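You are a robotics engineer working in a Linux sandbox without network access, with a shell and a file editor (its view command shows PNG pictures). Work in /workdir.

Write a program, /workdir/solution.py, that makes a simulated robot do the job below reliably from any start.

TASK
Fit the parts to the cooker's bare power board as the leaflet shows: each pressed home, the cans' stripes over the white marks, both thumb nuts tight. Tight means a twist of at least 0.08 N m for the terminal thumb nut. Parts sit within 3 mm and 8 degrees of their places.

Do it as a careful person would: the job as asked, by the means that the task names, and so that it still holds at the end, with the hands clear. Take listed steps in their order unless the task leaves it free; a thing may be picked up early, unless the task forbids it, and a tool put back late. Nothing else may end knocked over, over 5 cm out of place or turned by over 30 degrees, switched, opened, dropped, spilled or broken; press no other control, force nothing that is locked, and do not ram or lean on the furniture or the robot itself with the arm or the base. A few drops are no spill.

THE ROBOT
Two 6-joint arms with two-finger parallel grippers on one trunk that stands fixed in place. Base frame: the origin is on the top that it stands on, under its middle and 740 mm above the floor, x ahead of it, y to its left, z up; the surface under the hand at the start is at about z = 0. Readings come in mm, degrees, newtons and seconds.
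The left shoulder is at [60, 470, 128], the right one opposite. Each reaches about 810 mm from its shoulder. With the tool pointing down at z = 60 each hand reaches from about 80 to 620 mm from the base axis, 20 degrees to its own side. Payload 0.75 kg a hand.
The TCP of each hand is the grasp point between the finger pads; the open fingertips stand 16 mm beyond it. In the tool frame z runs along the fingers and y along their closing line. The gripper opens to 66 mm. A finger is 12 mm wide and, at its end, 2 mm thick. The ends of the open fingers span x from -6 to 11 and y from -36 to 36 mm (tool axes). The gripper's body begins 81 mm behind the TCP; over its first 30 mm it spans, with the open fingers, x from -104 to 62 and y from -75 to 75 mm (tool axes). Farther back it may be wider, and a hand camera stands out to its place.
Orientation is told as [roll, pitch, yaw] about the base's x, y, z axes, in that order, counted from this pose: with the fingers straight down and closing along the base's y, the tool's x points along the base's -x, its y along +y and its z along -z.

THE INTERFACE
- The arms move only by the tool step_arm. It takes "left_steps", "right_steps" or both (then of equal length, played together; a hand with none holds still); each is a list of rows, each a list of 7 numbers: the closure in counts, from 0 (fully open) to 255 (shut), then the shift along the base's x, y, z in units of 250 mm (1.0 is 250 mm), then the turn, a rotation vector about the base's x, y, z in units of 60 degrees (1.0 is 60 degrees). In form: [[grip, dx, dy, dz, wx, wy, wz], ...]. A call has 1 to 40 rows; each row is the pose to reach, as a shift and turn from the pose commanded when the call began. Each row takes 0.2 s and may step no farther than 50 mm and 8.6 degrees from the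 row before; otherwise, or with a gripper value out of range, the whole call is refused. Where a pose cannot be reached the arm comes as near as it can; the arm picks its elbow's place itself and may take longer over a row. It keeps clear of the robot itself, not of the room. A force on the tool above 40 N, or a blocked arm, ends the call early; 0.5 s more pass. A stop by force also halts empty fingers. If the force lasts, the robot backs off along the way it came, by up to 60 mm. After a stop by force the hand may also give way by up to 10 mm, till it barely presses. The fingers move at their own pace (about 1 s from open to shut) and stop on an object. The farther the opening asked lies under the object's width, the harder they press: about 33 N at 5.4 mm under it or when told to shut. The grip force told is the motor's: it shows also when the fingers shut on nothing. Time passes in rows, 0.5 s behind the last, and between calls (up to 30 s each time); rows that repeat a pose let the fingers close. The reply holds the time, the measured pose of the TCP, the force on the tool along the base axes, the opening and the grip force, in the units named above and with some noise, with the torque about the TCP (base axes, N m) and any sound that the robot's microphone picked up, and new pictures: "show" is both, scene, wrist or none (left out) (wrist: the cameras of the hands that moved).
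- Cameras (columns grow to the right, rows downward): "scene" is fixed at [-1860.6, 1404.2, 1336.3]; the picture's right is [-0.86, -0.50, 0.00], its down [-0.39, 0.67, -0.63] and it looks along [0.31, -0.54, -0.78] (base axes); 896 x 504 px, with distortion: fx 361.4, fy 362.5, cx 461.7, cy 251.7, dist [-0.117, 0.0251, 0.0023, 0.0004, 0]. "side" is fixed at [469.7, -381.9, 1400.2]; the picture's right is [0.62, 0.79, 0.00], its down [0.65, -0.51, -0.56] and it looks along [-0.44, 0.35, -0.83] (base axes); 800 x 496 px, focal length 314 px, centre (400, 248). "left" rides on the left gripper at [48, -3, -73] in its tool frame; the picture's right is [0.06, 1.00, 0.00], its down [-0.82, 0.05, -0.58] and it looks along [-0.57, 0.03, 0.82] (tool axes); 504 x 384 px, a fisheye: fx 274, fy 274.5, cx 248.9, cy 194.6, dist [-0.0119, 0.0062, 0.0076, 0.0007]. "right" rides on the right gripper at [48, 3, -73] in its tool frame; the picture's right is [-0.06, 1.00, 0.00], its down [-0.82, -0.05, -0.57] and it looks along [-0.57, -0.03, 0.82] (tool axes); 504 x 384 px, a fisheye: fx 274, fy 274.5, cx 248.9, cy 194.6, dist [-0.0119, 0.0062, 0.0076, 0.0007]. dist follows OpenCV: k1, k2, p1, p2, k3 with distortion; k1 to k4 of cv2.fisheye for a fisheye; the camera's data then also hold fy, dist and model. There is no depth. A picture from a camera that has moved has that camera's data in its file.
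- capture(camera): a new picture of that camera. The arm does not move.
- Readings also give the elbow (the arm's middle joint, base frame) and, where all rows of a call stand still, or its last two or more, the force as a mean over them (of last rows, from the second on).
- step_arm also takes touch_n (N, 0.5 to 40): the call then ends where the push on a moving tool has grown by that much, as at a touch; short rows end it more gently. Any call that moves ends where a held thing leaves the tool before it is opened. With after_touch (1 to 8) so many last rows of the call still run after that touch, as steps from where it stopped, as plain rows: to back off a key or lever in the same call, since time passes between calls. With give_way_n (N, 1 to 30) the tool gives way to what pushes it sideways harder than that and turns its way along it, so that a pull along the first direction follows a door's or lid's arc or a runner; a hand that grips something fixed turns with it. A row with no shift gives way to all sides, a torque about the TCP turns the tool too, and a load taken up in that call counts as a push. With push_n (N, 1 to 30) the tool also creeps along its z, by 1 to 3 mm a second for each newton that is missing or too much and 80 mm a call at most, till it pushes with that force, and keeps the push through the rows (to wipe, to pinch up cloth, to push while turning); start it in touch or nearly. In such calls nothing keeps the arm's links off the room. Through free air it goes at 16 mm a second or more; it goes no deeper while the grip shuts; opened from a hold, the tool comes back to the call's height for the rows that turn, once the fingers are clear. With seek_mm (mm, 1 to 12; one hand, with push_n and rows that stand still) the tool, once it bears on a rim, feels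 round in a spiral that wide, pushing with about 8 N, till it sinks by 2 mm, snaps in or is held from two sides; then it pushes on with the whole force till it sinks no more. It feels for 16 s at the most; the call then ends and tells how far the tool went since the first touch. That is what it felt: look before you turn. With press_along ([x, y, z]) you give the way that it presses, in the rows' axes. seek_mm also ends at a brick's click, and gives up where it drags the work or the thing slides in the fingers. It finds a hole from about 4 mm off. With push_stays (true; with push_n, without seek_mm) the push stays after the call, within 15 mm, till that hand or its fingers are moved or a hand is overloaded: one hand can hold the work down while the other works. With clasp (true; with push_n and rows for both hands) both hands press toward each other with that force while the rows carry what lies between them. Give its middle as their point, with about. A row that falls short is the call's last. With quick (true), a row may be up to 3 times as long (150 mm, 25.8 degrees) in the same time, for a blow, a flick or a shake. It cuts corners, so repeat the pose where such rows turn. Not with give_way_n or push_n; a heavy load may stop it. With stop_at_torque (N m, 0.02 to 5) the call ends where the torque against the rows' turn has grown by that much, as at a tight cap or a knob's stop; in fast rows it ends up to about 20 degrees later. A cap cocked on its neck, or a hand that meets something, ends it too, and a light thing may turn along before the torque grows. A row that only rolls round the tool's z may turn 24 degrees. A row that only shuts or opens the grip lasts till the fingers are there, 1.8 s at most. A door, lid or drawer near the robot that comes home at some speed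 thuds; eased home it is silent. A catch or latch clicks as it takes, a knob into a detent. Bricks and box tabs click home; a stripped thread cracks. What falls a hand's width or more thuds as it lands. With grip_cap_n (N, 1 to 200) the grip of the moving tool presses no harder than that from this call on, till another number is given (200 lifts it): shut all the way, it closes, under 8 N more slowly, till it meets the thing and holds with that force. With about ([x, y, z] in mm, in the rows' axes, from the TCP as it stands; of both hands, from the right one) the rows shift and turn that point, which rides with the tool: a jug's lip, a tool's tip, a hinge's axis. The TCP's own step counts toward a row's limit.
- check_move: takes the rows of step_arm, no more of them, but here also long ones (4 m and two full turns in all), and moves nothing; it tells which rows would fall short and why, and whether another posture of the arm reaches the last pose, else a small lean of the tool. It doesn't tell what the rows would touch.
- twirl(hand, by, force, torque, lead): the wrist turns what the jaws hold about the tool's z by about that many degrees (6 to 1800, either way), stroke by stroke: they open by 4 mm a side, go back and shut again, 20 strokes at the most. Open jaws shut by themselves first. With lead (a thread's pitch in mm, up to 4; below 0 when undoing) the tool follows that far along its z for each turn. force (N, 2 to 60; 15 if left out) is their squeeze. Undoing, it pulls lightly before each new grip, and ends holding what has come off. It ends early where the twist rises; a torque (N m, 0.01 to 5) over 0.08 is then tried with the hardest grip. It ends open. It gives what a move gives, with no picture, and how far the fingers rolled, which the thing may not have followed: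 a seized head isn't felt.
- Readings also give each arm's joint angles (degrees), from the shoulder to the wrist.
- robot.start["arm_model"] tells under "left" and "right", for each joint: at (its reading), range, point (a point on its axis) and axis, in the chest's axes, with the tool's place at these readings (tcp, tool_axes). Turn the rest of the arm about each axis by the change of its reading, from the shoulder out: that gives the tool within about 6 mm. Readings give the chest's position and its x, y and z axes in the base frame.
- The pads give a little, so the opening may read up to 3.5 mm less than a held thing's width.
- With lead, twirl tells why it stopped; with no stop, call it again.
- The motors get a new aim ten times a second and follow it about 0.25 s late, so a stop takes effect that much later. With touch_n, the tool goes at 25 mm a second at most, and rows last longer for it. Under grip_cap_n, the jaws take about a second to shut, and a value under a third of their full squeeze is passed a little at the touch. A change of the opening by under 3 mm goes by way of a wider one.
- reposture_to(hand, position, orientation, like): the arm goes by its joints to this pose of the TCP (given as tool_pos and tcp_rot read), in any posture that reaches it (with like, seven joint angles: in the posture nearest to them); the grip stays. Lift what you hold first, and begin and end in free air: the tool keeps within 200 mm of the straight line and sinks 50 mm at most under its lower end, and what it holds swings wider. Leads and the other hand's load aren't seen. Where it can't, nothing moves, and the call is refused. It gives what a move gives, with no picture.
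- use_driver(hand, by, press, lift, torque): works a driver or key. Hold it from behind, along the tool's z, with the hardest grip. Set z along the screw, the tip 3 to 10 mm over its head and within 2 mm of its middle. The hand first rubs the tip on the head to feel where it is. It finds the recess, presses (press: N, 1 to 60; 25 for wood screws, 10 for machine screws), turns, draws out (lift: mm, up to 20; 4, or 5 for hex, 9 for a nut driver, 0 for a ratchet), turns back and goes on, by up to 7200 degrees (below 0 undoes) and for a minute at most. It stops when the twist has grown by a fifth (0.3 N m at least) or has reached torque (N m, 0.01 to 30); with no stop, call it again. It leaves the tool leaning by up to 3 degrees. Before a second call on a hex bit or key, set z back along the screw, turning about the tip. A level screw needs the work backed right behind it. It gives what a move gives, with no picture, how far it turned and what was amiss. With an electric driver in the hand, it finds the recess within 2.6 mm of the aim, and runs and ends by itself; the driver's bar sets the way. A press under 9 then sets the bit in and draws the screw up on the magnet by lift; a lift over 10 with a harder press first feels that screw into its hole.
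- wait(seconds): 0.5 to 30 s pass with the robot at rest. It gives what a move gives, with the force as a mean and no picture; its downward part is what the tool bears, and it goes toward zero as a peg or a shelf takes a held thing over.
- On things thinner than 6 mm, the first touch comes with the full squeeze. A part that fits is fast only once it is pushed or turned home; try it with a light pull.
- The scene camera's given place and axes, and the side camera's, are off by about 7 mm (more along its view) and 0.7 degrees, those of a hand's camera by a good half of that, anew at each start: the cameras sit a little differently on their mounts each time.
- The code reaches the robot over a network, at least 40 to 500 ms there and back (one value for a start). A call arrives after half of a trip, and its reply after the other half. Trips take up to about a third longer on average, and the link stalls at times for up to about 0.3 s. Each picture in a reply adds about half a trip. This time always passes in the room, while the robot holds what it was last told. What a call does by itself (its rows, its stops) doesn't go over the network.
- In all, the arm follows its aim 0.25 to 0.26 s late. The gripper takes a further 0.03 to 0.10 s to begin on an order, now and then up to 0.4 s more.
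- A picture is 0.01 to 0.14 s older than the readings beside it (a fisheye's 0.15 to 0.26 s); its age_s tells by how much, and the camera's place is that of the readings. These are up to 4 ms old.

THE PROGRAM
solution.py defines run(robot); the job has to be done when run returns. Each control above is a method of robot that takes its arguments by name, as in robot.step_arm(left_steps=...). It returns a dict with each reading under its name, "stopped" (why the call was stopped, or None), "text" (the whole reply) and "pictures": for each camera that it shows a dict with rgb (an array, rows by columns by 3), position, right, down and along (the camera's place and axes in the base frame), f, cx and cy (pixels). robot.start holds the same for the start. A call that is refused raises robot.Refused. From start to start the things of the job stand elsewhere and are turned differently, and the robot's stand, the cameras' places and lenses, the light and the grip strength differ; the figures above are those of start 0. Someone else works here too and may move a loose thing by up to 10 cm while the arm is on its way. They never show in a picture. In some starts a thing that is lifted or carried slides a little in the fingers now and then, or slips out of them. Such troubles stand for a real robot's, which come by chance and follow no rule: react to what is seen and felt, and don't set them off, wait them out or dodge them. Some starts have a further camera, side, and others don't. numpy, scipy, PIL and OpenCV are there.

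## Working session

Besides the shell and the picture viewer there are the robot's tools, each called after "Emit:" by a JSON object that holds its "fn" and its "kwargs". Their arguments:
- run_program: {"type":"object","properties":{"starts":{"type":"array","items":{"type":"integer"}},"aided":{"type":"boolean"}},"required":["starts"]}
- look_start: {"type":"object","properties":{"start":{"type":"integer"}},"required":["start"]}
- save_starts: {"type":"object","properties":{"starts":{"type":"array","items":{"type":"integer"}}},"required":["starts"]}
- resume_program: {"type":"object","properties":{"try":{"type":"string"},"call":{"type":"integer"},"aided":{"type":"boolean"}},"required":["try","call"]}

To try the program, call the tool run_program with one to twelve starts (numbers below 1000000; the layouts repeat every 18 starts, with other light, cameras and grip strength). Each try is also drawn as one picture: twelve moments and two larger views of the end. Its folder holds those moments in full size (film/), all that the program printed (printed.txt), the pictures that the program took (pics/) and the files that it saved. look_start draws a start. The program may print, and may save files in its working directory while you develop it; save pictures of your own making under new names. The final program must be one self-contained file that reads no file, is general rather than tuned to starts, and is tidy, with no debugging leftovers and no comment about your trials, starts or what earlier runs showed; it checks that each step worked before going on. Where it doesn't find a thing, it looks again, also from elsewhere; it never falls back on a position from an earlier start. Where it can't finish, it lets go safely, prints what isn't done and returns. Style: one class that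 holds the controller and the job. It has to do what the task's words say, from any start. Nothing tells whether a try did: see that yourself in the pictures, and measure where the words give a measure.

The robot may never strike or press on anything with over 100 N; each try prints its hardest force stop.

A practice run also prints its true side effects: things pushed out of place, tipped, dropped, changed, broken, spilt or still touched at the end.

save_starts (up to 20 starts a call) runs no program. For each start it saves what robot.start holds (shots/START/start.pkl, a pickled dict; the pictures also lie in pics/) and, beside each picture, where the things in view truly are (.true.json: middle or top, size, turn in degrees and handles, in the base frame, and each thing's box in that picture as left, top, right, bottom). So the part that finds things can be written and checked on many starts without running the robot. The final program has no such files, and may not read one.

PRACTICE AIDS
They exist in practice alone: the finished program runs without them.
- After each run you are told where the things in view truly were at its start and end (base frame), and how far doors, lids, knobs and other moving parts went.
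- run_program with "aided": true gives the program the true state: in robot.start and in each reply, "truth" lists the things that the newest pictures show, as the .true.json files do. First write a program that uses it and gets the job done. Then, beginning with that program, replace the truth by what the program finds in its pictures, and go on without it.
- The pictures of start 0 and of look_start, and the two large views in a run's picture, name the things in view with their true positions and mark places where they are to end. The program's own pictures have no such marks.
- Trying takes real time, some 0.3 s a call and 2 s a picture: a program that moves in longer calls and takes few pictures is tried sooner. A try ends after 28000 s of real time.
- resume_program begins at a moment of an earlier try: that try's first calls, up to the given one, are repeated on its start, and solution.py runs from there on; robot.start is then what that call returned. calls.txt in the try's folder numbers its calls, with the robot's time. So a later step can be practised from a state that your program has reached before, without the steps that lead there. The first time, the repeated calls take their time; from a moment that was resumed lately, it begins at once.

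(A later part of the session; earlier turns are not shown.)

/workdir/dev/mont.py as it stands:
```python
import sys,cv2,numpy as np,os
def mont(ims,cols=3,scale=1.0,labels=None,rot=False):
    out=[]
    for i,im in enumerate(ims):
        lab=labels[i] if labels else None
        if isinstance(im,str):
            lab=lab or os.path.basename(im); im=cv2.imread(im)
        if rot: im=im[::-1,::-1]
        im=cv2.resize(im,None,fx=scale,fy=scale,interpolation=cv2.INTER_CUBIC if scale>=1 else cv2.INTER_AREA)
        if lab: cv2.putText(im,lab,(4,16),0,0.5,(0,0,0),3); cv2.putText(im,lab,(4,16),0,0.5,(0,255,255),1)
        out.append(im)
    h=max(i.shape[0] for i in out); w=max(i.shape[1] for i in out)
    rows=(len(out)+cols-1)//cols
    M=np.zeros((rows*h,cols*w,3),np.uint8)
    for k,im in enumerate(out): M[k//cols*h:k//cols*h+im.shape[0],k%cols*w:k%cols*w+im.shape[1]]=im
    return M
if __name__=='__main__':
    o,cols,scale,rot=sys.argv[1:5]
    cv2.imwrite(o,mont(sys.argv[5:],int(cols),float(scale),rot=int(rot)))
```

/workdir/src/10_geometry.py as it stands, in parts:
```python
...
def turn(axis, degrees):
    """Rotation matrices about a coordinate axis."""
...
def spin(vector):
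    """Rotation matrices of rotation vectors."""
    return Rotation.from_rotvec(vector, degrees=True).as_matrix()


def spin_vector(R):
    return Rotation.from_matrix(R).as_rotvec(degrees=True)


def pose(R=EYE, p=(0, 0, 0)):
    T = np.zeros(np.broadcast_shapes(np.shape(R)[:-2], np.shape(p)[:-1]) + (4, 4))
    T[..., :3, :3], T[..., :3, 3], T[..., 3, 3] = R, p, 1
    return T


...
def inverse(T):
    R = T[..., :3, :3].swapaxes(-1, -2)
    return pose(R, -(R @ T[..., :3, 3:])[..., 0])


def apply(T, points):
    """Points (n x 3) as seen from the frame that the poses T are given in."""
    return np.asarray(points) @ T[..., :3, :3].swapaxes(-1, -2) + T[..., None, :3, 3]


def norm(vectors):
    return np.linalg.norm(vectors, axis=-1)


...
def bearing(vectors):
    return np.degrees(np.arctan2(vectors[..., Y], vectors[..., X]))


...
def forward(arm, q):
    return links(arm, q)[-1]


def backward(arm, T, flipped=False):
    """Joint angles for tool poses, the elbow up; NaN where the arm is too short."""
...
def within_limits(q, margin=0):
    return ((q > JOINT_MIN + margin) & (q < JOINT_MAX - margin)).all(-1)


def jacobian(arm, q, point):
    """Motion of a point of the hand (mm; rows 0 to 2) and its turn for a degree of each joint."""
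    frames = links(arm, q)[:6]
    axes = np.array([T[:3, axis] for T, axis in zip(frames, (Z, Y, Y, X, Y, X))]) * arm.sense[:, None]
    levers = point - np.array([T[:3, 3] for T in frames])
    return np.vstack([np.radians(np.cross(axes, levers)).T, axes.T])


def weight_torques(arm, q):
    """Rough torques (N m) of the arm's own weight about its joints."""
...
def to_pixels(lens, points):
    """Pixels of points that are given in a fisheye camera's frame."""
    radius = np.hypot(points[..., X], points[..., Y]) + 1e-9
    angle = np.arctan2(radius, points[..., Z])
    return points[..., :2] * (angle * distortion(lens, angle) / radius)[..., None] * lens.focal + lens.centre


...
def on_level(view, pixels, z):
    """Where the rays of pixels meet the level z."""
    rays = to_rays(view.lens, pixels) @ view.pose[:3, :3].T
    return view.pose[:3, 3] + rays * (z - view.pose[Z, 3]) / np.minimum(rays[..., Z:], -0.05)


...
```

```bash
cd /workdir/src && cat > 20_kit.py <<'E'
# ------------------------------------------------------------------- the kit

PLANK_Z, FOAM_Z, BOARD_Z = 12.0, 21.0, 42.0
PIN = 7.0


def row(*xs, y=0.0):
    return [(x, y) for x in xs]


KINDS = {kind.name: kind for kind in (
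    Record(name='bridge rectifier', places=[(48, 28.5)], pins=row(-12, -4, 4, 12, y=0.6)),
    Record(name='power transistor', places=[(8, 28.5)], pins=row(-5.4, 0, 5.4, y=0.6)),
    Record(name='heat sink', places=[(30, 46)], pins=row(-30, 22, y=6)),
    Record(name='varistor', places=[(-28, -52)], pins=row(-3.75, 3.75)),
    Record(name='transformer', places=[(6, -14)], pins=row(-6, 6, y=-5) + row(-6, 6, y=5)),
    Record(name='buzzer', places=[(43, -12)], pins=row(-3.8, 3.8)),
    Record(name='blue can', places=[(8, -50), (41, -50)], pins=row(-2.5, 2.5)),
    Record(name='brown can', places=[(-32, -20)], pins=row(-3.75, 3.75)),
    Record(name='yellow box', places=[(-78, -18)], pins=row(-13.5, 13.5)),
    Record(name='blue box', places=[(-45, 14)], pins=row(-15, 15)),
    Record(name='black box', places=[(-45, 50)], pins=row(-15, 15)),
    Record(name='choke', places=[(-87, 32)], pins=[(0, -9), (0, 9)]),
)}
HOLES = np.array([(x + dx, y + dy, BOARD_Z) for kind in KINDS.values()
                  for x, y in kind.places for dx, dy in kind.pins])


E
cat > 30_board.py <<'E'
# --------------------------------------------------------- finding the board

def dark_dots(view, count=70):
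    """Pixels of the most marked small dark dots of a picture."""
    grey = cv2.GaussianBlur(view.rgb[..., 1:].mean(2, dtype=np.float32), (0, 0), 1.0)
    xx, yy = cv2.Sobel(grey, -1, 2, 0, ksize=1), cv2.Sobel(grey, -1, 0, 2, ksize=1)
    xy = cv2.Sobel(grey, -1, 1, 1, ksize=1) / 4
    depth = (xx + yy) / 2 - np.hypot((xx - yy) / 2, xy)
    peaks = (grey <= cv2.erode(grey, np.ones((3, 3)))) & (depth > 2) & (view.free > 0)
    rows, cols = np.nonzero(peaks)
    best = np.argsort(-depth[rows, cols])[:count]
    r, c = rows[best], cols[best]
    slope = np.stack([grey[r, c + 1] - grey[r, c - 1], grey[r + 1, c] - grey[r - 1, c]], -1) / 2
    bend = np.stack([xx[r, c], xy[r, c], xy[r, c], yy[r, c]], -1).reshape(-1, 2, 2)
    return np.stack([c, r], -1) - np.linalg.solve(bend, slope[..., None])[..., 0]


def hole_pattern_guesses(view, dots, yaws):
    """Board poses at which many of the board's holes would fall on dots, the best first."""
    seen, foot = on_level(view, dots, BOARD_Z)[:, :2], view.pose[:2, 3]
    guesses = []
    for yaw, scale in product(yaws, (0.9, 1, 1.1)):
        holes = (HOLES @ turn(Z, yaw).T)[:, :2]
        cells = (((seen - foot)[:, None] * scale - holes) / 3 + 100).astype(int).reshape(-1, 2)
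        cells = cells[((cells >= 0) & (cells < 200)).all(1)]
        votes = np.bincount(cells @ [200, 1], minlength=40000).reshape(200, 200).astype(np.float32)
        votes = cv2.GaussianBlur(votes, (3, 3), 0.8)
        cell = np.array(np.unravel_index(votes.argmax(), votes.shape))
        sink = (view.pose[Z, 3] - BOARD_Z) * (1 - scale)
        guesses.append((votes.max(), pose(turn(Z, yaw), (*(foot + (cell - 99.5) * 3), sink))))
    return [T for _, T in sorted(guesses, key=lambda guess: -guess[0])[:8]]


def match_holes(view, dots, board):
    """Pairs holes with dots, beginning at a rough pose of the board."""
    T = inverse(view.pose) @ board
    for reach in (4, 3, 2, 1.2, 0.8, 0.5):
        points = apply(T, HOLES)
        gaps = norm(to_pixels(view.lens, points)[:, None] - dots)
        paired = gaps.min(1) * norm(points) / view.lens.focal[0] < reach
        paired &= gaps.argmin(0)[gaps.argmin(1)] == np.arange(len(HOLES))
        holes, pixels = HOLES[paired], dots[gaps.argmin(1)[paired]]

        def misfit(x):
            seen = to_pixels(view.lens, apply(T @ pose(spin(x[3:]), x[:3]), holes))
            return np.r_[(seen - pixels).ravel(), x * 0.1]
        x = least_squares(misfit, np.zeros(6), 1)
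        T = T @ pose(spin(x[3:]), x[:3])
    return holes, pixels, view.pose @ T


def least_squares(misfit, x, rounds, soft=2.0):
    """Gauss-Newton steps, in which misfits beyond soft count for less."""
    for _ in range(rounds):
        r = misfit(x)
        J = np.array([misfit(x + step) - r for step in np.eye(len(x)) * 0.01]).T / 0.01
        weighted = J.T / np.sqrt(1 + (r / soft) ** 2)
        x = x - np.linalg.solve(weighted @ J, weighted @ r)
    return x


E
cat > 25_hand.py <<'E'
# ------------------------------------------------------------------ the hand

def free_pixels(view, opening):
    free = np.zeros(view.rgb.shape[:2], np.uint8)
    free[3:-3, 3:-3] = 1
    for polygon in ([(0, 175), (152, 125), (170, 150), (112, 384), (0, 384)],
                    [(504, 180), (340, 128), (325, 155), (380, 384), (504, 384)]):
        cv2.fillPoly(free, [np.array(polygon)], 0)
    return free


E
cat > 50_control.py <<'E'
# ------------------------------------------------------------------- the job

ERROR_SPREAD = np.r_[[2.0] * 6, [4.0] * 3, [0.3] * 3, 0.03, 0.03, 0.15, 0.15]


def true_joints(arm, q, errors):
    """Where the joints are when they read q: offsets, and sag under the arm's weight."""
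    return q + errors[:6] + weight_torques(arm, q) * np.r_[0, errors[12:], 0]


def camera_mount(arm, errors):
    return pose(spin(errors[9:12]) @ arm.mount[:3, :3], arm.mount[:3, 3] + errors[6:9])


class BoardFitter:
    """Controls the two arms and fits the parts with them."""

    def __init__(self, robot):
        self.robot = robot
        self.reply = robot.start
        self.arms = [self.new_arm('left', 1), self.new_arm('right', -1)]
        self.board = None
        self.sightings = []

    def new_arm(self, name, side):
        picture = self.reply['pictures'][name]
        chest = np.round(self.reply['chest position'])
        arm = Record(name=name, side=side, sense=np.array([-side, 1, 1, -side, 1, -side]),
                     shoulder=chest + (60, side * 470, 0), errors=np.zeros(16), aim=None, grip=0, held=None,
                     lens=Record(focal=np.array([picture['f'], picture['fy']]), dist=picture['dist'],
                                 centre=np.array([picture['cx'], picture['cy']])))
        axes = np.array([picture['right'], picture['down'], picture['along']]).T
        arm.mount = pose(spin(spin_vector(self.read_pose(arm)[:3, :3].T @ axes)), (48, -3 * side, -73))
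        return arm

    def other(self, arm):
        return self.arms[arm is self.arms[0]]

    # ---- readings

    def read(self, arm, name):
        return np.array(self.reply[f'{arm.name}_{name}'], float)

    def read_joints(self, arm):
        return np.delete(self.read(arm, 'joint angles'), 2)

    def read_pose(self, arm):
        R = Rotation.from_euler('xyz', self.read(arm, 'tcp_rot'), degrees=True).as_matrix()
        return pose(R @ DOWN, self.read(arm, 'tool_pos'))

    def fine_joints(self, arm):
        """The joints' readings, with their rounding undone by the reading of the tool's pose."""
        q, read = self.read_joints(arm), self.read_pose(arm)
        T = forward(arm, q)
        J = jacobian(arm, q, T[:3, 3])
        miss = np.r_[read[:3, 3] - T[:3, 3], spin_vector(read[:3, :3] @ T[:3, :3].T)]
        weight = np.array([0.15, 0.15, 0.15, 1, 1, 1])
        return q + np.linalg.solve(J.T * weight @ J + np.eye(6), J.T * weight @ miss)

    def joints(self, arm):
        return true_joints(arm, self.fine_joints(arm), arm.errors)

    def tool(self, arm):
        return forward(arm, self.joints(arm))

    # ---- motion

    def call(self, control, **arguments):
        self.reply = getattr(self.robot, control)(**arguments)
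        return self.reply

    def to_reading(self, arm, q):
        return 2 * q - true_joints(arm, q, arm.errors)

    def resync(self, arm, aim=None):
        """Commands a posture outright, after which the commanded pose is known again."""
        arm.aim = self.fine_joints(arm) if aim is None else aim
        T = forward(arm, arm.aim)
        angles = Rotation.from_matrix(T[:3, :3] @ DOWN).as_euler('xyz', degrees=True)
        self.call('reposture_to', hand=arm.name, position=T[:3, 3].tolist(), orientation=angles.tolist(),
                  like=np.insert(arm.aim, 2, 0).tolist())

    def play(self, arm, aims, pace=45, show='none', **options):
        """Commands postures in turn, at pace mm a row.  Tells whether the arm went all the way."""
        path = [arm.aim]
        for aim in aims:
            trial = forward(arm, np.linspace(path[-1], aim, 9))
            stride = norm(np.diff(trial[:, :3, 3], axis=0)).max() / pace
            swing = norm(spin_vector(trial[1:, :3, :3] @ trial[:-1, :3, :3].swapaxes(1, 2))).max() / 8
            path += list(np.linspace(path[-1], aim, int(8 * max(stride, swing)) + 2)[1:])
        for first in range(1, len(path), 20):
            piece = np.array(path[first:first + 20])
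            start, poses = forward(arm, arm.aim), forward(arm, piece)
            rows = np.c_[np.full(len(piece), arm.grip), (poses[:, :3, 3] - start[:3, 3]) / 250,
                         spin_vector(poses[:, :3, :3] @ start[:3, :3].T) / 60]
            self.call('step_arm', **{f'{arm.name}_steps': rows.tolist()},
                      show=show if first + 20 >= len(path) else 'none', **options)
            arm.aim = piece[-1]
            if self.reply['stopped'] or 'out of reach' in self.reply['text']:
                arm.aim = self.fine_joints(arm)
                return False
        return True

    # ---- seeing

    def view(self, arm):
        """The picture that the arm's camera shows now."""
        pictures = self.reply['pictures']
        if arm.name not in pictures:
            pictures = self.robot.capture(camera=arm.name)['pictures']
        view = Record(arm=arm, rgb=pictures[arm.name]['rgb'], lens=arm.lens, q=self.fine_joints(arm),
                      mount=camera_mount(arm, arm.errors))
        view.pose = self.tool(arm) @ view.mount
        view.free = free_pixels(view, self.read(arm, 'opening'))
        return view

    def sight_board(self, view):
        """Finds the board's holes in a picture and improves the calibration by them."""
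        dots = dark_dots(view)
        if len(dots) < 10:
            return False
        if sum(s.arm is view.arm for s in self.sightings) > 3:
            guesses = [self.board]
        elif self.board is None:
            guesses = hole_pattern_guesses(view, dots, range(0, 360, 3))
        else:
            guesses = hole_pattern_guesses(view, dots, bearing(self.board[:, X]) + np.arange(-15, 16, 1.5))
        holes, pixels, board = max((match_holes(view, dots, T) for T in guesses), key=lambda m: len(m[0]))
        if len(holes) < (14 if len(guesses) > 1 else 8):
            return False
        if self.board is None:
            self.board = board
        self.sightings.append(Record(arm=view.arm, q=view.q, holes=holes, pixels=pixels))
        self.adjust()
        return True

    def adjust(self):
        """Fits the board's pose and both arms' errors to all sightings of the holes."""
        groups = []
        for arm in self.arms:
            own = [s for s in self.sightings if s.arm is arm]
            groups.append(own and Record(
                q=np.array([s.q for s in own]), index=np.repeat(range(len(own)), [len(s.holes) for s in own]),
                holes=np.vstack([s.holes for s in own]), pixels=np.vstack([s.pixels for s in own])))

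        def misfit(x):
            board, errors = pose(turn(Z, x[3]), x[:3]), x[4:].reshape(2, -1)
            terms = [x[:4] / (1e3, 1e3, 0.5, 1e3), (errors / ERROR_SPREAD).ravel()]
            for arm, group, error in zip(self.arms, groups, errors):
                if group:
                    cameras = forward(arm, true_joints(arm, group.q, error)) @ camera_mount(arm, error)
                    points = apply((inverse(cameras) @ board)[group.index], group.holes[:, None])[:, 0]
                    terms.append((to_pixels(arm.lens, points) - group.pixels).ravel() / 0.5)
            return np.concatenate(terms)

        x = np.r_[self.board[:3, 3], bearing(self.board[:, X]), self.arms[0].errors, self.arms[1].errors]
        x = least_squares(misfit, x, 4)
        self.board = pose(turn(Z, x[3]), x[:3])
        self.arms[0].errors, self.arms[1].errors = x[4:].reshape(2, -1)
        return np.sqrt(np.mean(misfit(x)[len(x):] ** 2)) * 0.5

E
cat > /workdir/dev/build.py <<'E'
import glob,sys
src=''.join(open(f).read() for f in sorted(glob.glob('/workdir/src/[0-9]*.py')))
open('/workdir/dev/full.py','w').write(src)
if len(sys.argv)>1:
    if sys.argv[1]!='final': src+='\n\n'+''.join(open(f'/workdir/dev/{n}.py').read()+'\n' for n in ['dbg']+sys.argv[1:])
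    open('/workdir/solution.py','w').write(src)
E
cd /workdir/dev; python3 build.py; cat > t_cal.py <<'E'
import os; os.environ['OPENBLAS_NUM_THREADS']='1'
from full import *
import pickle,time,sys
np.set_printoptions(suppress=True,linewidth=200,precision=2)
for run in sys.argv[1:]:
    L=pickle.load(open(f'/workdir/runs/{run}/log.pkl','rb'))
    J=BoardFitter(Record(start=L[0])); t0=time.time(); out=[]
    for o in L[1:]:
        J.reply=o
        for a in J.arms:
            if a.name in o['pictures']:
                v=J.view(a); ok=J.sight_board(v)
                out.append(len(J.sightings[-1].holes) if ok else 0)
    print(run,out,time.time()-t0); print('rms',J.adjust(),J.board[:3,3],bearing(J.board[:,0]))
    for a in J.arms: print(a.errors)
    # per hole residual in board plane
    R={}
    for s in J.sightings:
        a=s.arm; v=Record(lens=a.lens,pose=inverse(J.board)@forward(a,true_joints(a,s.q,a.errors))@camera_mount(a,a.errors))
        for h,p in zip(s.holes,on_level(v,s.pixels,BOARD_Z)): R.setdefault(tuple(h[:2]),[]).append((p-h)[:2])
    print('  '.join(f'({k[0]:.1f},{k[1]:.1f}):{np.median(r,0)}' for k,r in R.items()))
    pickle.dump((J.sightings,J.arms,J.board),open(f'/tmp/cal_{run}.pkl','wb'))
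E
python3 t_cal.py 003_start9 003_start8 003_start0
```

```text
003_start9 [0, 0, 0, 0, 0, 0, 0, 0, 0, 0, 0, 0, 0, 0, 0, 0, 0, 0, 0, 0, 0, 0, 0, 21, 0, 0, 14, 18, 22, 0, 16, 16, 0, 17, 23, 17, 0, 0, 10, 13, 0, 11, 15, 12, 0, 0, 0, 0, 20, 0, 0, 0, 0, 0, 0, 0, 0, 0, 0, 16, 0, 0, 0, 0, 0, 21, 0, 24, 0, 28, 8, 10, 26, 21, 23, 19, 0, 21, 0, 0, 22, 16, 18, 24, 22, 23, 16, 0, 10, 9] 8.727771043777466
rms 0.24541654724037124 [307.92 -14.13   0.21] -89.63750637838423
[-0.65  0.03 -0.11  1.    2.49 -1.31  5.29  2.57 -1.96  0.07 -0.09  0.01 -0.01 -0.    0.03 -0.03]
[ 0.36 -0.32  0.47 -0.21  0.33  0.79 -0.11  0.22 -9.17  0.26 -0.02  0.02  0.01 -0.04 -0.12 -0.04]
(36.0,29.1):[-0.01  0.17]  (44.0,29.1):[0.06 0.06]  (52.0,29.1):[-0.04  0.06]  (60.0,29.1):[-0.01  0.06]  (2.6,29.1):[0.03 0.14]  (8.0,29.1):[0.06 0.05]  (13.4,29.1):[-0.01  0.09]  (0.0,52.0):[ 0.02 -0.  ]  (52.0,52.0):[0.02 0.  ]  (-31.8,-52.0):[0.01 0.04]  (-24.2,-52.0):[-0.03  0.04]  (0.0,-19.0):[-0.03  0.02]  (12.0,-19.0):[-0.03  0.01]  (0.0,-9.0):[-0.03 -0.  ]  (12.0,-9.0):[-0.03 -0.03]  (39.2,-12.0):[-0.02 -0.03]  (46.8,-12.0):[ 0.   -0.03]  (5.5,-50.0):[ 0.06 -0.02]  (10.5,-50.0):[-0.01 -0.  ]  (38.5,-50.0):[ 0.02 -0.04]  (43.5,-50.0):[-0.05 -0.06]  (-35.8,-20.0):[0.01 0.06]  (-28.2,-20.0):[-0.04  0.03]  (-91.5,-18.0):[ 0.   -0.05]  (-64.5,-18.0):[ 0.01 -0.06]  (-60.0,14.0):[0.03 0.  ]  (-30.0,14.0):[ 0.02 -0.03]  (-60.0,50.0):[ 0.01 -0.04]  (-30.0,50.0):[0.07 0.02]  (-87.0,23.0):[ 0.07 -0.03]  (-87.0,41.0):[0.12 0.  ]
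003_start8 [0, 0, 0, 0, 0, 0, 19, 0, 0, 0, 0, 0, 0, 0, 0, 0, 0, 0, 0, 0, 21, 0, 0, 0, 0, 19, 0, 17, 10, 20, 18, 26, 0, 13, 22, 0, 14, 0, 18, 25, 21, 0, 25, 0, 24, 0, 0, 0, 0, 0, 0, 0, 0, 0, 0, 0, 0, 0, 0, 0, 0, 0, 0, 0, 0, 0, 0, 14, 23, 0, 27, 0, 25, 0, 16, 25, 21, 21, 16, 10, 25, 9, 0, 24, 18, 15, 15, 25, 14, 0] 7.496659755706787
rms 0.6677839641706894 [263.33  39.13   0.41] -89.08249137363613
[ 0.78  1.75  0.35 -4.96  2.29 -1.68 -6.72  1.58  5.2  -0.06  0.15  0.03 -0.1  -0.27 -0.45  0.24]
[ 1.29  0.46  0.03 -0.93 -2.7  -0.67  2.53  0.15 -5.63  0.15 -0.36 -0.02  0.   -0.04 -0.11 -0.09]
(-31.8,-52.0):[-0.08 -0.09]  (-24.2,-52.0):[-0.15 -0.17]  (0.0,-19.0):[-0.02  0.  ]  (12.0,-19.0):[0.03 0.02]  (0.0,-9.0):[-0.04 -0.07]  (12.0,-9.0):[-0.03 -0.03]  (39.2,-12.0):[0.06 0.02]  (46.8,-12.0):[ 0.   -0.01]  (5.5,-50.0):[ 0.04 -0.12]  (10.5,-50.0):[-0.05 -0.13]  (38.5,-50.0):[0.12 0.06]  (43.5,-50.0):[0.02 0.03]  (-35.8,-20.0):[-0.05  0.05]  (-28.2,-20.0):[-0.03  0.05]  (-91.5,-18.0):[-0.18  0.14]  (-64.5,-18.0):[-0.01 -0.03]  (-60.0,14.0):[0.   0.03]  (-87.0,23.0):[-0.03 -0.07]  (-87.0,41.0):[-0.02 -0.14]  (0.0,52.0):[ 0.02 -0.  ]  (-30.0,14.0):[ 0.02 -0.02]  (-30.0,50.0):[ 0.14 -0.11]  (36.0,29.1):[0.08 0.08]  (44.0,29.1):[0.05 0.09]  (52.0,29.1):[0.06 0.07]  (60.0,29.1):[0.04 0.09]  (8.0,29.1):[0.1  0.05]  (13.4,29.1):[0.04 0.12]  (52.0,52.0):[0.1  0.01]  (-60.0,50.0):[ 0.03 -0.2 ]  (2.6,29.1):[0.1  0.08]
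003_start0 [0, 0, 0, 0, 0, 0, 0, 0, 0, 0, 0, 0, 0, 0, 0, 0, 0, 0, 0, 0, 0, 0, 0, 0, 0, 0, 0, 18, 20, 0, 15, 0, 0, 16, 22, 17, 0, 0, 24, 11, 13, 0, 0, 14, 0, 0, 0, 0, 0, 0, 0, 0, 0, 0, 0, 0, 0, 0, 0, 0, 0, 0, 0, 0, 0, 21, 0, 26, 0, 18, 0, 0, 23, 21, 23, 16, 0, 19, 0, 0, 22, 15, 17, 20, 15, 23, 13, 0, 8, 0] 8.305938959121704
rms 0.24709556416754766 [266.76 -16.72   0.59] -90.36231458308507
[ 0.38  0.42 -0.06 -0.15 -1.97  1.   -1.9  -0.95 -0.8  -0.01  0.04 -0.02 -0.02  0.01 -0.02 -0.  ]
[-0.56 -0.04 -0.32  0.34  0.52 -0.59 -3.85  0.36  1.79 -0.46  0.26 -0.02 -0.   -0.    0.1   0.17]
(-31.8,-52.0):[-0.02  0.09]  (-24.2,-52.0):[-0.03  0.06]  (0.0,-19.0):[-0.05 -0.01]  (12.0,-19.0):[-0.06  0.01]  (0.0,-9.0):[-0.01 -0.06]  (12.0,-9.0):[-0.06 -0.01]  (5.5,-50.0):[0.07 0.02]  (10.5,-50.0):[-0.04  0.  ]  (38.5,-50.0):[0.11 0.03]  (-35.8,-20.0):[0.07 0.03]  (-28.2,-20.0):[-0.  0.]  (-64.5,-18.0):[ 0.05 -0.03]  (-60.0,14.0):[ 0.14 -0.1 ]  (-30.0,14.0):[0.03 0.01]  (-60.0,50.0):[ 0.07 -0.09]  (-30.0,50.0):[0.   0.03]  (-87.0,23.0):[ 0.17 -0.09]  (-87.0,41.0):[ 0.09 -0.09]  (44.0,29.1):[-0.02  0.09]  (52.0,29.1):[-0.07  0.04]  (60.0,29.1):[-0.05  0.03]  (2.6,29.1):[0.01 0.16]  (8.0,29.1):[-0.01  0.08]  (52.0,52.0):[-0.02 -0.09]  (39.2,-12.0):[-0.02 -0.12]  (46.8,-12.0):[-0.05 -0.05]  (-91.5,-18.0):[ 0.15 -0.15]  (0.0,52.0):[0.01 0.  ]  (43.5,-50.0):[-0.08 -0.02]  (36.0,29.1):[-0.03  0.09]  (13.4,29.1):[-0.05  0.15]
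```

```bash
cd /workdir/dev; cat > t_cal2.py <<'E'
import os; os.environ['OPENBLAS_NUM_THREADS']='1'
from full import *
import pickle,time,sys
np.set_printoptions(suppress=True,linewidth=200,precision=2)
S,A,B=pickle.load(open(f'/tmp/cal_{sys.argv[1]}.pkl','rb'))
for s in S:
    a=s.arm; T=forward(a,true_joints(a,s.q,a.errors))@camera_mount(a,a.errors); 
    def mf(x): return (to_pixels(a.lens,apply(inverse(T@pose(spin(x[3:]),x[:3]))@B,s.holes))-s.pixels).ravel()
    def mq(x): return np.r_[(to_pixels(a.lens,apply(inverse(forward(a,true_joints(a,s.q,a.errors)+x)@camera_mount(a,a.errors))@B,s.holes))-s.pixels).ravel(),x*.3]
    r=mf(np.zeros(6)).reshape(-1,2); x=least_squares(mf,np.zeros(6),5); y=least_squares(mq,np.zeros(6),5)
    print(a.name,len(r),s.q.round(),r.mean(0),'%.2f %.2f'%(r.std(0).mean(),mf(x).std()),y)
E
python3 t_cal2.py 003_start8
```

```text
left 19 [58. 11. 91.  9. 86. 59.] [ 0.58 -0.46] 0.20 0.11 [ 0.29 -0.29  0.29 -0.32 -0.16  0.41]
left 21 [ 62.  42.  39.  10. 117.  28.] [-0.44  0.28] 0.23 0.12 [ 0.43 -0.02  0.06 -0.57 -0.14  0.52]
left 19 [ 70.  28.  73.   5.  77. -52.] [ 0.11 -0.4 ] 0.14 0.07 [ 0.14 -0.2   0.37 -0.31 -0.37  0.22]
left 17 [63. 20. 77.  4. 89. 43.] [0.11 0.  ] 0.15 0.12 [ 0.25 -0.1   0.13 -0.33 -0.1   0.32]
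left 10 [ 79.  20.  87.  -4.  77. -79.] [-0.35 -0.87] 0.24 0.06 [-0.01 -0.12  0.08 -0.06  0.05 -0.07]
left 20 [65. 12. 93. -1. 63.  7.] [ 0.02 -0.09] 0.14 0.07 [ 0.24 -0.22  0.37 -0.43 -0.36  0.45]
left 18 [ 69.  30.  71. -15.  78.  89.] [ 0.22 -0.23] 0.10 0.08 [ 0.08 -0.1   0.2  -0.13 -0.14  0.13]
left 26 [ 73.  58.  17. -18. 119. -59.] [-3.75 -0.17] 1.00 0.11 [ 0.03 -0.43  1.48  0.37 -0.32  0.63]
left 13 [ 85.  37.  50. -24. 111. -59.] [1.03 0.01] 0.22 0.14 [ 0.09  0.02  0.24 -0.23 -0.29 -0.01]
left 22 [ 62.  24.  75.   2.  82. -29.] [0.11 0.17] 0.17 0.10 [ 0.3  -0.17  0.29 -0.48 -0.29  0.41]
left 14 [ 76.  32.  73. -20.  81. 106.] [0.1  0.48] 0.17 0.08 [-0.06  0.02 -0.03  0.07  0.03 -0.14]
left 18 [ 74.  13.  98. -20.  64.  79.] [ 0.06 -0.17] 0.33 0.10 [ 0.09 -0.22  0.26 -0.13 -0.17  0.15]
left 25 [ 62.  24.  77.   9.  81. -92.] [0.31 0.22] 0.25 0.10 [ 0.28 -0.38  0.49 -0.45 -0.52  0.4 ]
left 21 [69. 19. 89. -8. 70. 71.] [-0.04  0.16] 0.27 0.09 [ 0.09 -0.12  0.11 -0.14 -0.06  0.18]
left 25 [68. 46. 42.  5. 99. 38.] [-0.66  0.61] 0.30 0.12 [ 0.11  0.25 -0.33 -0.27  0.11  0.24]
left 24 [  58.   38.   59.   11.   89. -108.] [ 0.56 -0.2 ] 0.35 0.14 [ 0.25 -0.3   0.46 -0.49 -0.5   0.37]
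right 14 [72. 29. 72.  4. 85. 31.] [-0.14  0.01] 0.17 0.12 [ 0.24  0.13 -0.16 -0.45  0.12  0.42]
right 23 [  60.   26.   71.    9.   90. -117.] [-0.1   0.05] 0.20 0.09 [ 0.38 -0.05 -0.15 -0.61  0.15  0.6 ]
right 27 [  68.   32.   64.   -0.   86. -109.] [ 0.06 -0.16] 0.17 0.11 [ 0.26  0.07 -0.14 -0.5   0.15  0.38]
right 25 [ 54.  34.  57.  11. 100.  46.] [0.16 0.18] 0.21 0.11 [ 0.28 -0.3   0.39 -0.39 -0.36  0.44]
right 16 [  57.   17.   90.   18.   80. -103.] [0.1  0.18] 0.21 0.11 [ 0.35 -0.1  -0.06 -0.57  0.03  0.53]
right 25 [ 63.  33.  62.   5.  83. -51.] [0.21 0.12] 0.16 0.11 [ 0.24 -0.05  0.03 -0.44 -0.01  0.34]
right 21 [ 71.  28.  76.   3.  66. -10.] [0.02 0.  ] 0.24 0.07 [ 0.22  0.09 -0.17 -0.49  0.19  0.39]
right 21 [ 79.  41.  47. -10.  99. -64.] [-0.26 -0.19] 0.10 0.07 [ 0.17  0.22 -0.29 -0.35  0.22  0.19]
right 16 [70. 25. 81. -1. 76. 90.] [-0.11 -0.17] 0.21 0.10 [ 0.25  0.08 -0.1  -0.46  0.1   0.5 ]
right 10 [73. 30. 64. 15. 90. 75.] [-0.05 -0.21] 0.20 0.19 [ 0.19  0.1  -0.01 -0.36 -0.12  0.32]
right 25 [ 60.  38.  47.  10.  96. -88.] [0.04 0.22] 0.24 0.15 [ 0.4   0.04 -0.19 -0.67  0.12  0.43]
right 9 [ 71.  16.  96.   5.  69. -63.] [0.21 0.07] 0.14 0.06 [ 0.15  0.07 -0.23 -0.28  0.45  0.16]
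right 24 [  62.   56.   23.    7.  105. -106.] [ 0.14 -0.12] 0.23 0.11 [ 0.17  0.12 -0.33 -0.43  0.21  0.16]
right 18 [ 66.  31.  62. -10. 101. -43.] [0.36 0.23] 0.26 0.17 [ 0.3   0.03  0.01 -0.37  0.01  0.31]
right 15 [60. 30. 75.  2. 80. 27.] [-0.13 -0.01] 0.30 0.06 [ 0.3  -0.1   0.04 -0.61  0.01  0.52]
right 15 [ 73.  34.  65.  -3. 100. -12.] [-0.25 -0.37] 0.15 0.09 [ 0.27 -0.09  0.33 -0.48 -0.35  0.42]
right 25 [ 64.  36.  62. -11.  91. -59.] [-0.12  0.2 ] 0.22 0.12 [ 0.26 -0.06  0.03 -0.48  0.04  0.36]
right 14 [ 67.  45.  47.  15.  83. -64.] [-0.4 -0.3] 0.17 0.08 [ 0.19 -0.02  0.04 -0.49 -0.12  0.28]
```

```bash
cd /workdir; ls runs/004_start8/film; python3 -c "
import cv2,numpy as np
a=cv2.imread('shots/0/pics/000_side.png'); print(a.shape)
import glob
f=sorted(glob.glob('runs/004_start8/film/*'))
b=cv2.imread(f[6]); print(b.shape)
import sys; sys.path.insert(0,'dev')
from mont import mont
cv2.imwrite('/tmp/a.png',mont([a,b],2,1))"
```

```text
00_0s.png
01_16s.png
02_37s.png
03_51s.png
04_65s.png
05_77s.png
06_97s.png
07_109s.png
08_122s.png
09_140s.png
10_168s.png
11_179s.png
(496, 800, 3)
(400, 640, 3)
```

View /tmp/a.png

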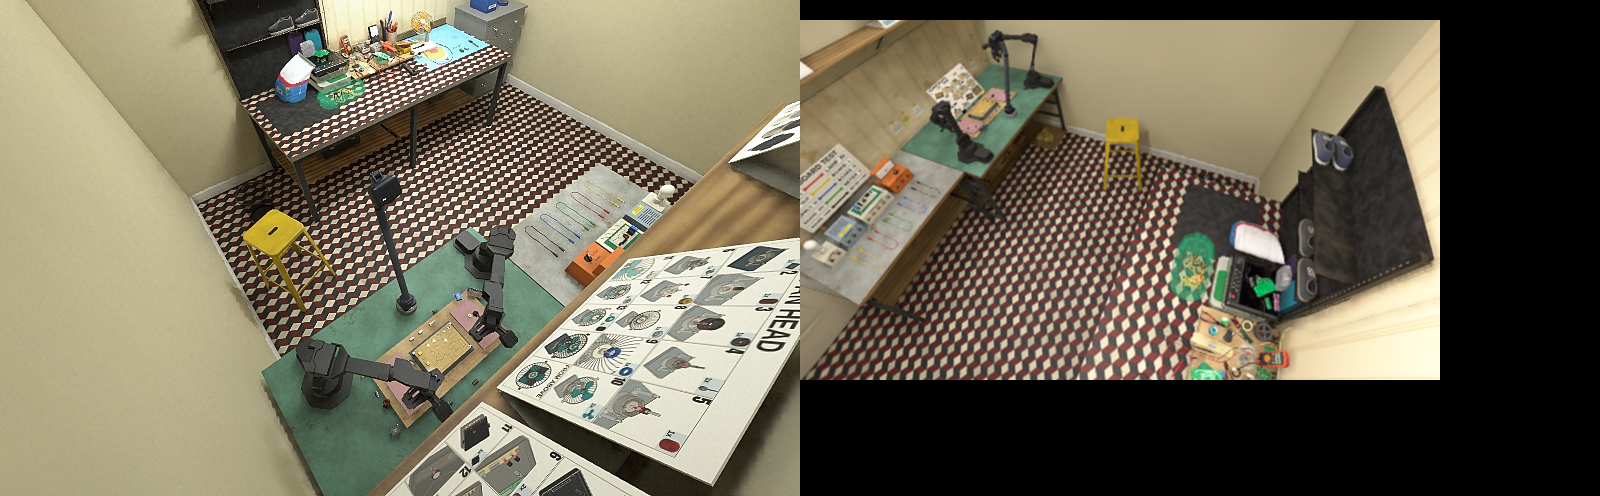

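```bash
cd /workdir/dev; cat > dbg.py <<'E'
import pickle, time, sys, os, traceback
np.set_printoptions(suppress=True, linewidth=220, precision=2)
cv2.setNumThreads(1)


class Dbg(BoardFitter):
    def __init__(self, robot):
        self.f = open('log.txt', 'w'); self.pk = open('log.pkl', 'wb'); self.n = 0; self.nv = 0; self.tag = ''
        self.t0 = time.time()
        super().__init__(robot)
        self.dump('start', robot.start)

    def dump(self, kind, x):
        pickle.dump((kind, self.tag, x), self.pk); self.pk.flush()

    def log(self, *a):
        print(*a, file=self.f); self.f.flush()

    def call(self, control, **k):
        o = super().call(control, **k); self.n += 1
        h = k.get('hand') or ('right' if 'right_steps' in k else 'left' if 'left_steps' in k else self.__dict__.get('lasth', 'left')); self.lasth = h
        extra = [l for l in o['text'].split('\n') if not l.startswith(('left_', 'right_', 'chest', 'clock', 'left joints', 'right joints', 'stops so far', 'truth'))]
        opts = {a: (np.round(b, 2) if not isinstance(b, str) else b) for a, b in k.items() if a not in ('left_steps', 'right_steps', 'hand', 'show', 'like', 'position', 'orientation')}
        who = '/'.join(f.name for f in traceback.extract_stack()[-5:-1] if f.name not in ('run', 'play', 'call', 'send', 'main'))
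        self.log('  #%d %.0fs %s %s' % (self.n, o['clock'], h[0], who), o[h + '_tool_pos'], o[h + '_tcp_rot'], 'F', o[h + '_wrist_force'], 'op', o[h + '_opening'], o[h + '_grip_force'], ' '.join(f'{a}={b}' for a, b in opts.items()), ' | '.join(extra))
        self.dump('call', (control, k, {a: b for a, b in o.items() if a != 'pictures'}))
        return o

    def play(self, arm, aims, *a, **k):
        q0, a0 = self.fine_joints(arm), arm.aim
        ok = super().play(arm, aims, *a, **k)
        self.dump('play', Record(h=arm.name, q0=q0, a0=a0, aims=np.array(aims), q=self.fine_joints(arm), ok=ok, t=self.reply['clock'], F=self.read(arm, 'wrist_force')))
        return ok

    def view(self, arm, *a, **k):
        v = super().view(arm, *a, **k); v.id = self.nv; self.nv += 1
        v.tools = [self.tool(a) for a in self.arms]; v.openings = [float(self.read(a, 'opening')) for a in self.arms]; v.board = self.board
        v.truth = self.reply.get('truth')
        d = dict(v.__dict__); d['arm'] = Record(**{a: b for a, b in arm.__dict__.items() if a in ('name', 'side', 'errors', 'mount', 'shoulder', 'sense', 'lens')})
        d['free'] = np.packbits(d['free'] > 0)
        self.dump('view', d); self.log('  view', v.id, arm.name, self.tag)
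        return v
E
cat > ld.py <<'E'
import os; os.environ['OPENBLAS_NUM_THREADS']='1'
import sys; sys.path.insert(0,'/workdir/dev')
from full import *
import pickle,time,glob
from mont import mont
np.set_printoptions(suppress=True,linewidth=200,precision=2)
def load(run,kinds=None):
    f=open(glob.glob(f'/workdir/runs/{run}/log.pkl')[0],'rb'); out=[]
    while 1:
        try: k,t,x=pickle.load(f)
        except Exception: break
        if kinds and k not in kinds: continue
        if k=='view':
            x=Record(**x); x.tag=t; x.free=np.unpackbits(x.free).reshape(384,504)
        out.append((k,t,x))
    return out
def views(run,tag=None): return [x for k,t,x in load(run,['view']) if tag is None or t.startswith(tag)]
def bgr(v): return np.ascontiguousarray(v.rgb[...,::-1])
ARM={h:Record(name=h,side=s,shoulder=np.array([60,470.*s,128]),sense=np.array([-s,1,1,-s,1,-s])) for h,s in(('left',1),('right',-1))}
E
cat > e1.py <<'E'
class E(Dbg):
    def goto(self, arm, T, show='none'):
        q = backward(arm, T)
        if not within_limits(q): self.log('unreachable', q); return False
        aim = self.to_reading(arm, q) - [0, .8, .6, 0, 0, 0]
        return self.play(arm, [aim] * (3 if show != 'none' else 1), show=show)
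    def park(self, arm):
        q = self.joints(arm); T = self.tool(arm)
        self.goto(arm, pose(T[:3, :3], [*T[:2, 3], max(T[2, 3], 200)]))
        self.goto(arm, pose(DOWN, (380, arm.side * 470, 230)))
    def gaze(self, arm, target, dist, roll, pitch, lean, off=18):
        R = turn(Z, bearing(target - arm.shoulder)) @ turn(Y, pitch) @ turn(X, lean) @ turn(Z, roll) @ DOWN
        return pose(R, target - R @ (turn(Y, -off)[:, Z] * dist + arm.mount[:3, 3]))
    def main(self):
        for a in self.arms: self.resync(a)
        self.park(self.arms[1])
        for a in self.arms:
            self.tag = 'cal'
            for dist, roll, pitch, lean in [(240, 60, 0, 0), (200, 0, 0, 0), (200, -70, -10, 20), (190, -120, -20, -5), (170, -30, -35, -20), (170, 50, -30, 25), (180, 120, -15, -25), (170, 70, 12, -5), (150, 10, 5, 25), (150, -60, 5, -25)]:
                t = np.array([260, -15, 42.]) if self.board is None else self.board[:3, 3] + [0, 0, 42]
                if self.goto(a, self.gaze(a, t, dist, roll * a.side, pitch, lean), 'wrist'):
                    ok = self.sight_board(self.view(a)); self.log('sight', ok, ok and len(self.sightings[-1].holes), a.errors)
            self.park(a)
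        self.log('rms', self.adjust(), self.board[:3, 3], bearing(self.board[:, 0]))
        o = self.robot.capture(camera='left'); self.log({k: v for k, v in o.items() if k not in ('pictures', 'truth')})
        A, B = self.arms
        for it in range(1):
            self.tag = 'hand'
            p = np.array([250, 60 * A.side, 170.]); yaw = bearing(p - A.shoulder); d = turn(Z, yaw)[:, 0]
            q = backward(A, pose(turn(Z, yaw) @ turn(Y, -75) @ DOWN, p), True); self.log(q)
            self.play(A, [q + [0, -15, 0, 0, 0, 0], q])
            self.goto(B, pose(turn(Z, yaw) @ DOWN, p + 45 * d + [0, 0, 110]))
            for g, rolls in ((0, range(-135, 160, 45)), (200, (90, 0, -90))):
                A.grip = g
                for r in rolls:
                    q[5] = r; self.play(A, [q] * 6); self.view(B)
def run(robot): E(robot).main()
E
python3 build.py e1
```

```text
(no output)
```

Emit:
{"fn": "run_program", "kwargs": {"starts": [4,8,12], "aided": true}}

```text
start 4: the program ran to its end; ended at 118 s after 49 calls; force stops 0; side effects: none; picture: runs/007_start4/film.png
truly, at the start (base frame, mm): power transistor middle [128.0, -200.0, 29.0], turned -90.0 degrees; bridge rectifier middle [238.0, -140.0, 29.0], turned -90.0 degrees; finned heat sink middle [37.0, 157.0, 15.0], turned -99.0 degrees; black box capacitor middle [375.0, -85.0, 18.0], turned -45.0 degrees; blue box capacitor middle [349.0, 87.0, 19.0], turned 144.0 degrees; ring choke middle [275.0, -292.0, 7.0], turned -180.0 degrees; yellow box capacitor middle [77.0, -258.0, 19.0], turned -136.0 degrees; disc varistor middle [183.0, 275.0, 27.0], turned -90.0 degrees; brown can capacitor middle [379.0, -50.0, 8.0], turned 145.0 degrees; small transformer middle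 [381.0, 109.0, 8.0], turned 77.0 degrees; blue can capacitor middle [249.0, 418.0, 6.0], turned -79.0 degrees; blue can capacitor middle [362.0, 1.0, 6.0], turned 91.0 degrees; round buzzer middle [152.0, 171.0, 19.0], turned -178.0 degrees; spring clip middle [94.0, -35.0, 26.0], turned -90.0 degrees; terminal thumb nut middle [288.0, 205.0, 27.0], turned 83.0 degrees; terminal thumb nut middle [300.0, -169.0, 27.0], turned 54.0 degrees
truly, at the end (base frame, mm): bridge rectifier middle [238.0, -140.0, 29.0], turned -90.0 degrees; finned heat sink middle [37.0, 157.0, 15.0], turned -99.0 degrees; black box capacitor middle [375.0, -85.0, 18.0], turned -45.0 degrees; blue box capacitor middle [349.0, 87.0, 19.0], turned 144.0 degrees; ring choke middle [275.0, -292.0, 7.0], turned -180.0 degrees; disc varistor middle [183.0, 275.0, 27.0], turned -90.0 degrees; brown can capacitor middle [379.0, -50.0, 8.0], turned 145.0 degrees; small transformer middle [381.0, 109.0, 8.0], turned 77.0 degrees; blue can capacitor middle [249.0, 418.0, 6.0], turned -79.0 degrees; blue can capacitor middle [362.0, 1.0, 6.0], turned 91.0 degrees; terminal thumb nut middle [288.0, 205.0, 27.0], turned 83.0 degrees; terminal thumb nut middle [300.0, -169.0, 27.0], turned 54.0 degrees; circuit board holder middle [213.0, 35.0, 38.0], turned -90.0 degrees; circuit job board middle [208.0, 35.0, 16.0], turned -90.0 degrees; power board leaflet middle [506.0, 109.0, 133.0], turned -91.0 degrees; key and display strip middle [228.0, 5.0, -254.0], turned -90.0 degrees

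start 8: the program ran to its end; ended at 105 s after 47 calls; force stops 0; side effects: none; picture: runs/007_start8/film.png
truly, at the start (base frame, mm): power transistor middle [178.0, -200.0, 29.0], turned -90.0 degrees; bridge rectifier middle [288.0, -140.0, 29.0], turned -90.0 degrees; finned heat sink middle [121.0, 222.0, 21.0], turned 88.0 degrees; black box capacitor middle [427.0, 100.0, 17.0], turned -99.0 degrees; blue box capacitor middle [326.0, 324.0, 19.0], turned -169.0 degrees; ring choke middle [73.0, -344.0, 15.0], turned 137.0 degrees; yellow box capacitor middle [427.0, -175.0, 7.0], turned -80.0 degrees; disc varistor middle [233.0, 275.0, 27.0], turned -90.0 degrees; brown can capacitor middle [412.0, -6.0, 8.0], turned -144.0 degrees; small transformer middle [206.0, 375.0, 12.0], turned -59.0 degrees; blue can capacitor middle [183.0, 238.0, 28.0], turned -60.0 degrees; round buzzer middle [419.0, -105.0, 7.0], turned -175.0 degrees; spring clip middle [144.0, 15.0, 26.0], turned -90.0 degrees; spring clip middle [144.0, -35.0, 26.0], turned -90.0 degrees; terminal thumb nut middle [367.0, 219.0, 27.0], turned 180.0 degrees; terminal thumb nut middle [217.0, -223.0, 27.0], turned 159.0 degrees
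truly, at the end (base frame, mm): bridge rectifier middle [288.0, -140.0, 29.0], turned -90.0 degrees; finned heat sink middle [121.0, 222.0, 21.0], turned 88.0 degrees; black box capacitor middle [427.0, 100.0, 17.0], turned -99.0 degrees; blue box capacitor middle [326.0, 324.0, 19.0], turned -169.0 degrees; yellow box capacitor middle [427.0, -175.0, 7.0], turned -80.0 degrees; disc varistor middle [233.0, 275.0, 27.0], turned -90.0 degrees; brown can capacitor middle [412.0, -6.0, 8.0], turned -144.0 degrees; small transformer middle [206.0, 375.0, 12.0], turned -59.0 degrees; round buzzer middle [419.0, -105.0, 7.0], turned -175.0 degrees; terminal thumb nut middle [367.0, 219.0, 27.0], turned 180.0 degrees; terminal thumb nut middle [217.0, -223.0, 27.0], turned 159.0 degrees; circuit board holder middle [263.0, 35.0, 38.0], turned -90.0 degrees; circuit job board middle [258.0, 35.0, 16.0], turned -90.0 degrees; power board leaflet middle [545.0, -1.0, 133.0], turned -89.0 degrees

start 12: the program ran to its end; ended at 118 s after 49 calls; force stops 0; side effects: none; picture: runs/007_start12/film.png
truly, at the start (base frame, mm): power transistor middle [128.0, -250.0, 29.0], turned -90.0 degrees; bridge rectifier middle [238.0, -190.0, 29.0], turned -90.0 degrees; finned heat sink middle [372.0, 140.0, 13.0], turned 102.0 degrees; black box capacitor middle [306.0, -330.0, 13.0], turned -3.0 degrees; blue box capacitor middle [47.0, 267.0, 7.0], turned -88.0 degrees; ring choke middle [321.0, -37.0, 19.0], turned -177.0 degrees; yellow box capacitor middle [3.0, -189.0, 7.0], turned 84.0 degrees; brown can capacitor middle [94.0, -331.0, 8.0], turned -78.0 degrees; blue can capacitor middle [229.0, 295.0, 6.0], turned -69.0 degrees; blue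 can capacitor middle [56.0, -272.0, 6.0], turned -172.0 degrees; spring clip middle [94.0, -35.0, 26.0], turned -90.0 degrees; spring clip middle [94.0, -85.0, 26.0], turned -90.0 degrees; terminal thumb nut middle [210.0, 194.0, 27.0], turned 112.0 degrees; terminal thumb nut middle [194.0, -206.0, 27.0], turned 123.0 degrees; ceramic fuse middle [93.0, 35.0, 25.0], turned -90.0 degrees
truly, at the end (base frame, mm): bridge rectifier middle [238.0, -190.0, 29.0], turned -90.0 degrees; finned heat sink middle [372.0, 140.0, 13.0], turned 102.0 degrees; black box capacitor middle [306.0, -330.0, 13.0], turned -3.0 degrees; blue box capacitor middle [47.0, 267.0, 7.0], turned -88.0 degrees; ring choke middle [321.0, -37.0, 19.0], turned -177.0 degrees; yellow box capacitor middle [3.0, -189.0, 7.0], turned 84.0 degrees; brown can capacitor middle [94.0, -331.0, 8.0], turned -78.0 degrees; blue can capacitor middle [229.0, 295.0, 6.0], turned -69.0 degrees; terminal thumb nut middle [210.0, 194.0, 27.0], turned 112.0 degrees; terminal thumb nut middle [194.0, -206.0, 27.0], turned 123.0 degrees; circuit board holder middle [213.0, -15.0, 38.0], turned -90.0 degrees; circuit job board middle [208.0, -15.0, 16.0], turned -90.0 degrees; power board leaflet middle [518.0, -14.0, 133.0], turned -90.0 degrees
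```

```bash
cd /workdir; for s in 4 8 12; do grep -E "^(sight|rms|unreach)" runs/007_start$s/log.txt | awk '{if($1=="sight"){printf "%s ",$3; if(NR==10||NR==20)print $0} else print}' | cut -c1-200; done; grep -E "^\{" runs/007_start4/log.txt | cut -c1-600; grep -E "reach|stop" runs/007_start*/log.txt | grep -v "^.*{" | cut -c1-300 | head; cd dev; cat > /tmp/m1.py <<'E'
from ld import *
V=views('007_start8','hand')
cv2.imwrite('/tmp/a.png',mont([bgr(v)[60:,100:400] for v in V],4,1.3))
V=views('007_start4','cal')
cv2.imwrite('/tmp/b.png',mont([bgr(v) for v in V],5,.6))
E
PYTHONPATH=. python3 /tmp/m1.py
```

```text
False False 17 15 False False 24 17 17 17 sight True 17 [-0.   -0.06  0.02  0.72 -1.27  0.17 -3.24  2.91 -1.83 -0.29 -0.1  -0.02 -0.   -0.01  0.24  0.02]
False False False 21 False False False unreachable [75.53   nan   nan   nan   nan   nan]
29 26 sight True 26 [ 0.11  0.06  0.03 -1.5  -0.19  1.57  3.25  1.71 -0.5   0.16 -0.02  0.03 -0.   -0.    0.    0.01]
unreachable [84.28   nan   nan   nan   nan   nan]
rms 0.21833203413135963 [215.46  34.09   0.33] -90.35822243691447
unreachable [66.87   nan   nan   nan   nan   nan]
False 20 20 27 14 14 30 25 23 20 sight True 20 [ 0.2   0.33  0.18 -4.87  1.93 -1.64 -7.13  1.28  5.85 -0.25  0.2   0.03 -0.   -0.01  0.08  0.14]
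unreachable [70.34   nan   nan   nan   nan   nan]
22 17 31 15 18 16 unreachable [71.17   nan   nan   nan   nan   nan]
unreachable [56.92   nan   nan   nan   nan   nan]
unreachable [79.7  nan  nan  nan  nan  nan]
rms 0.28920363423642714 [261.37  40.66   0.24] -89.01688527853734
unreachable [66.87   nan   nan   nan   nan   nan]
False 19 20 25 False False 28 unreachable [70.49   nan   nan   nan   nan   nan]
17 19 sight True 19 [ 0.1  -0.09  0.35 -0.13  0.34  1.9   0.09 -2.71 -4.85 -0.04 -0.2  -0.03 -0.01  0.    0.17 -0.11]
unreachable [61.07   nan   nan   nan   nan   nan]
False 19 19 31 14 20 14 19 29 sight True 29 [-0.84 -0.23  0.27  0.82  2.86 -6.44  4.45  1.88 -0.54 -0.31 -0.52 -0.08  0.04 -0.    0.23  0.33]
24 rms 0.33063200869814974 [206.33 -15.66  -0.51] -90.34893714664913
unreachable [66.87   nan   nan   nan   nan   nan]
{'stopped': None, 'text': 'taken', 'taken': ''}
runs/007_start12/log.txt:unreachable [70.49   nan   nan   nan   nan   nan]
runs/007_start12/log.txt:unreachable [61.07   nan   nan   nan   nan   nan]
runs/007_start12/log.txt:unreachable [66.87   nan   nan   nan   nan   nan]
runs/007_start4/log.txt:unreachable [75.53   nan   nan   nan   nan   nan]
runs/007_start4/log.txt:unreachable [84.28   nan   nan   nan   nan   nan]
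runs/007_start4/log.txt:unreachable [66.87   nan   nan   nan   nan   nan]
runs/007_start8/log.txt:unreachable [70.34   nan   nan   nan   nan   nan]
runs/007_start8/log.txt:unreachable [71.17   nan   nan   nan   nan   nan]
runs/007_start8/log.txt:unreachable [56.92   nan   nan   nan   nan   nan]
runs/007_start8/log.txt:unreachable [79.7  nan  nan  nan  nan  nan]Traceback (most recent call last):
  File "/tmp/m1.py", line 1, in <module>
    from ld import *
  File "/workdir/dev/ld.py", line 3, in <module>
    from full import *
  File "/workdir/dev/full.py", line 11, in <module>
    import cv2
ModuleNotFoundError: No module named 'cv2'
```

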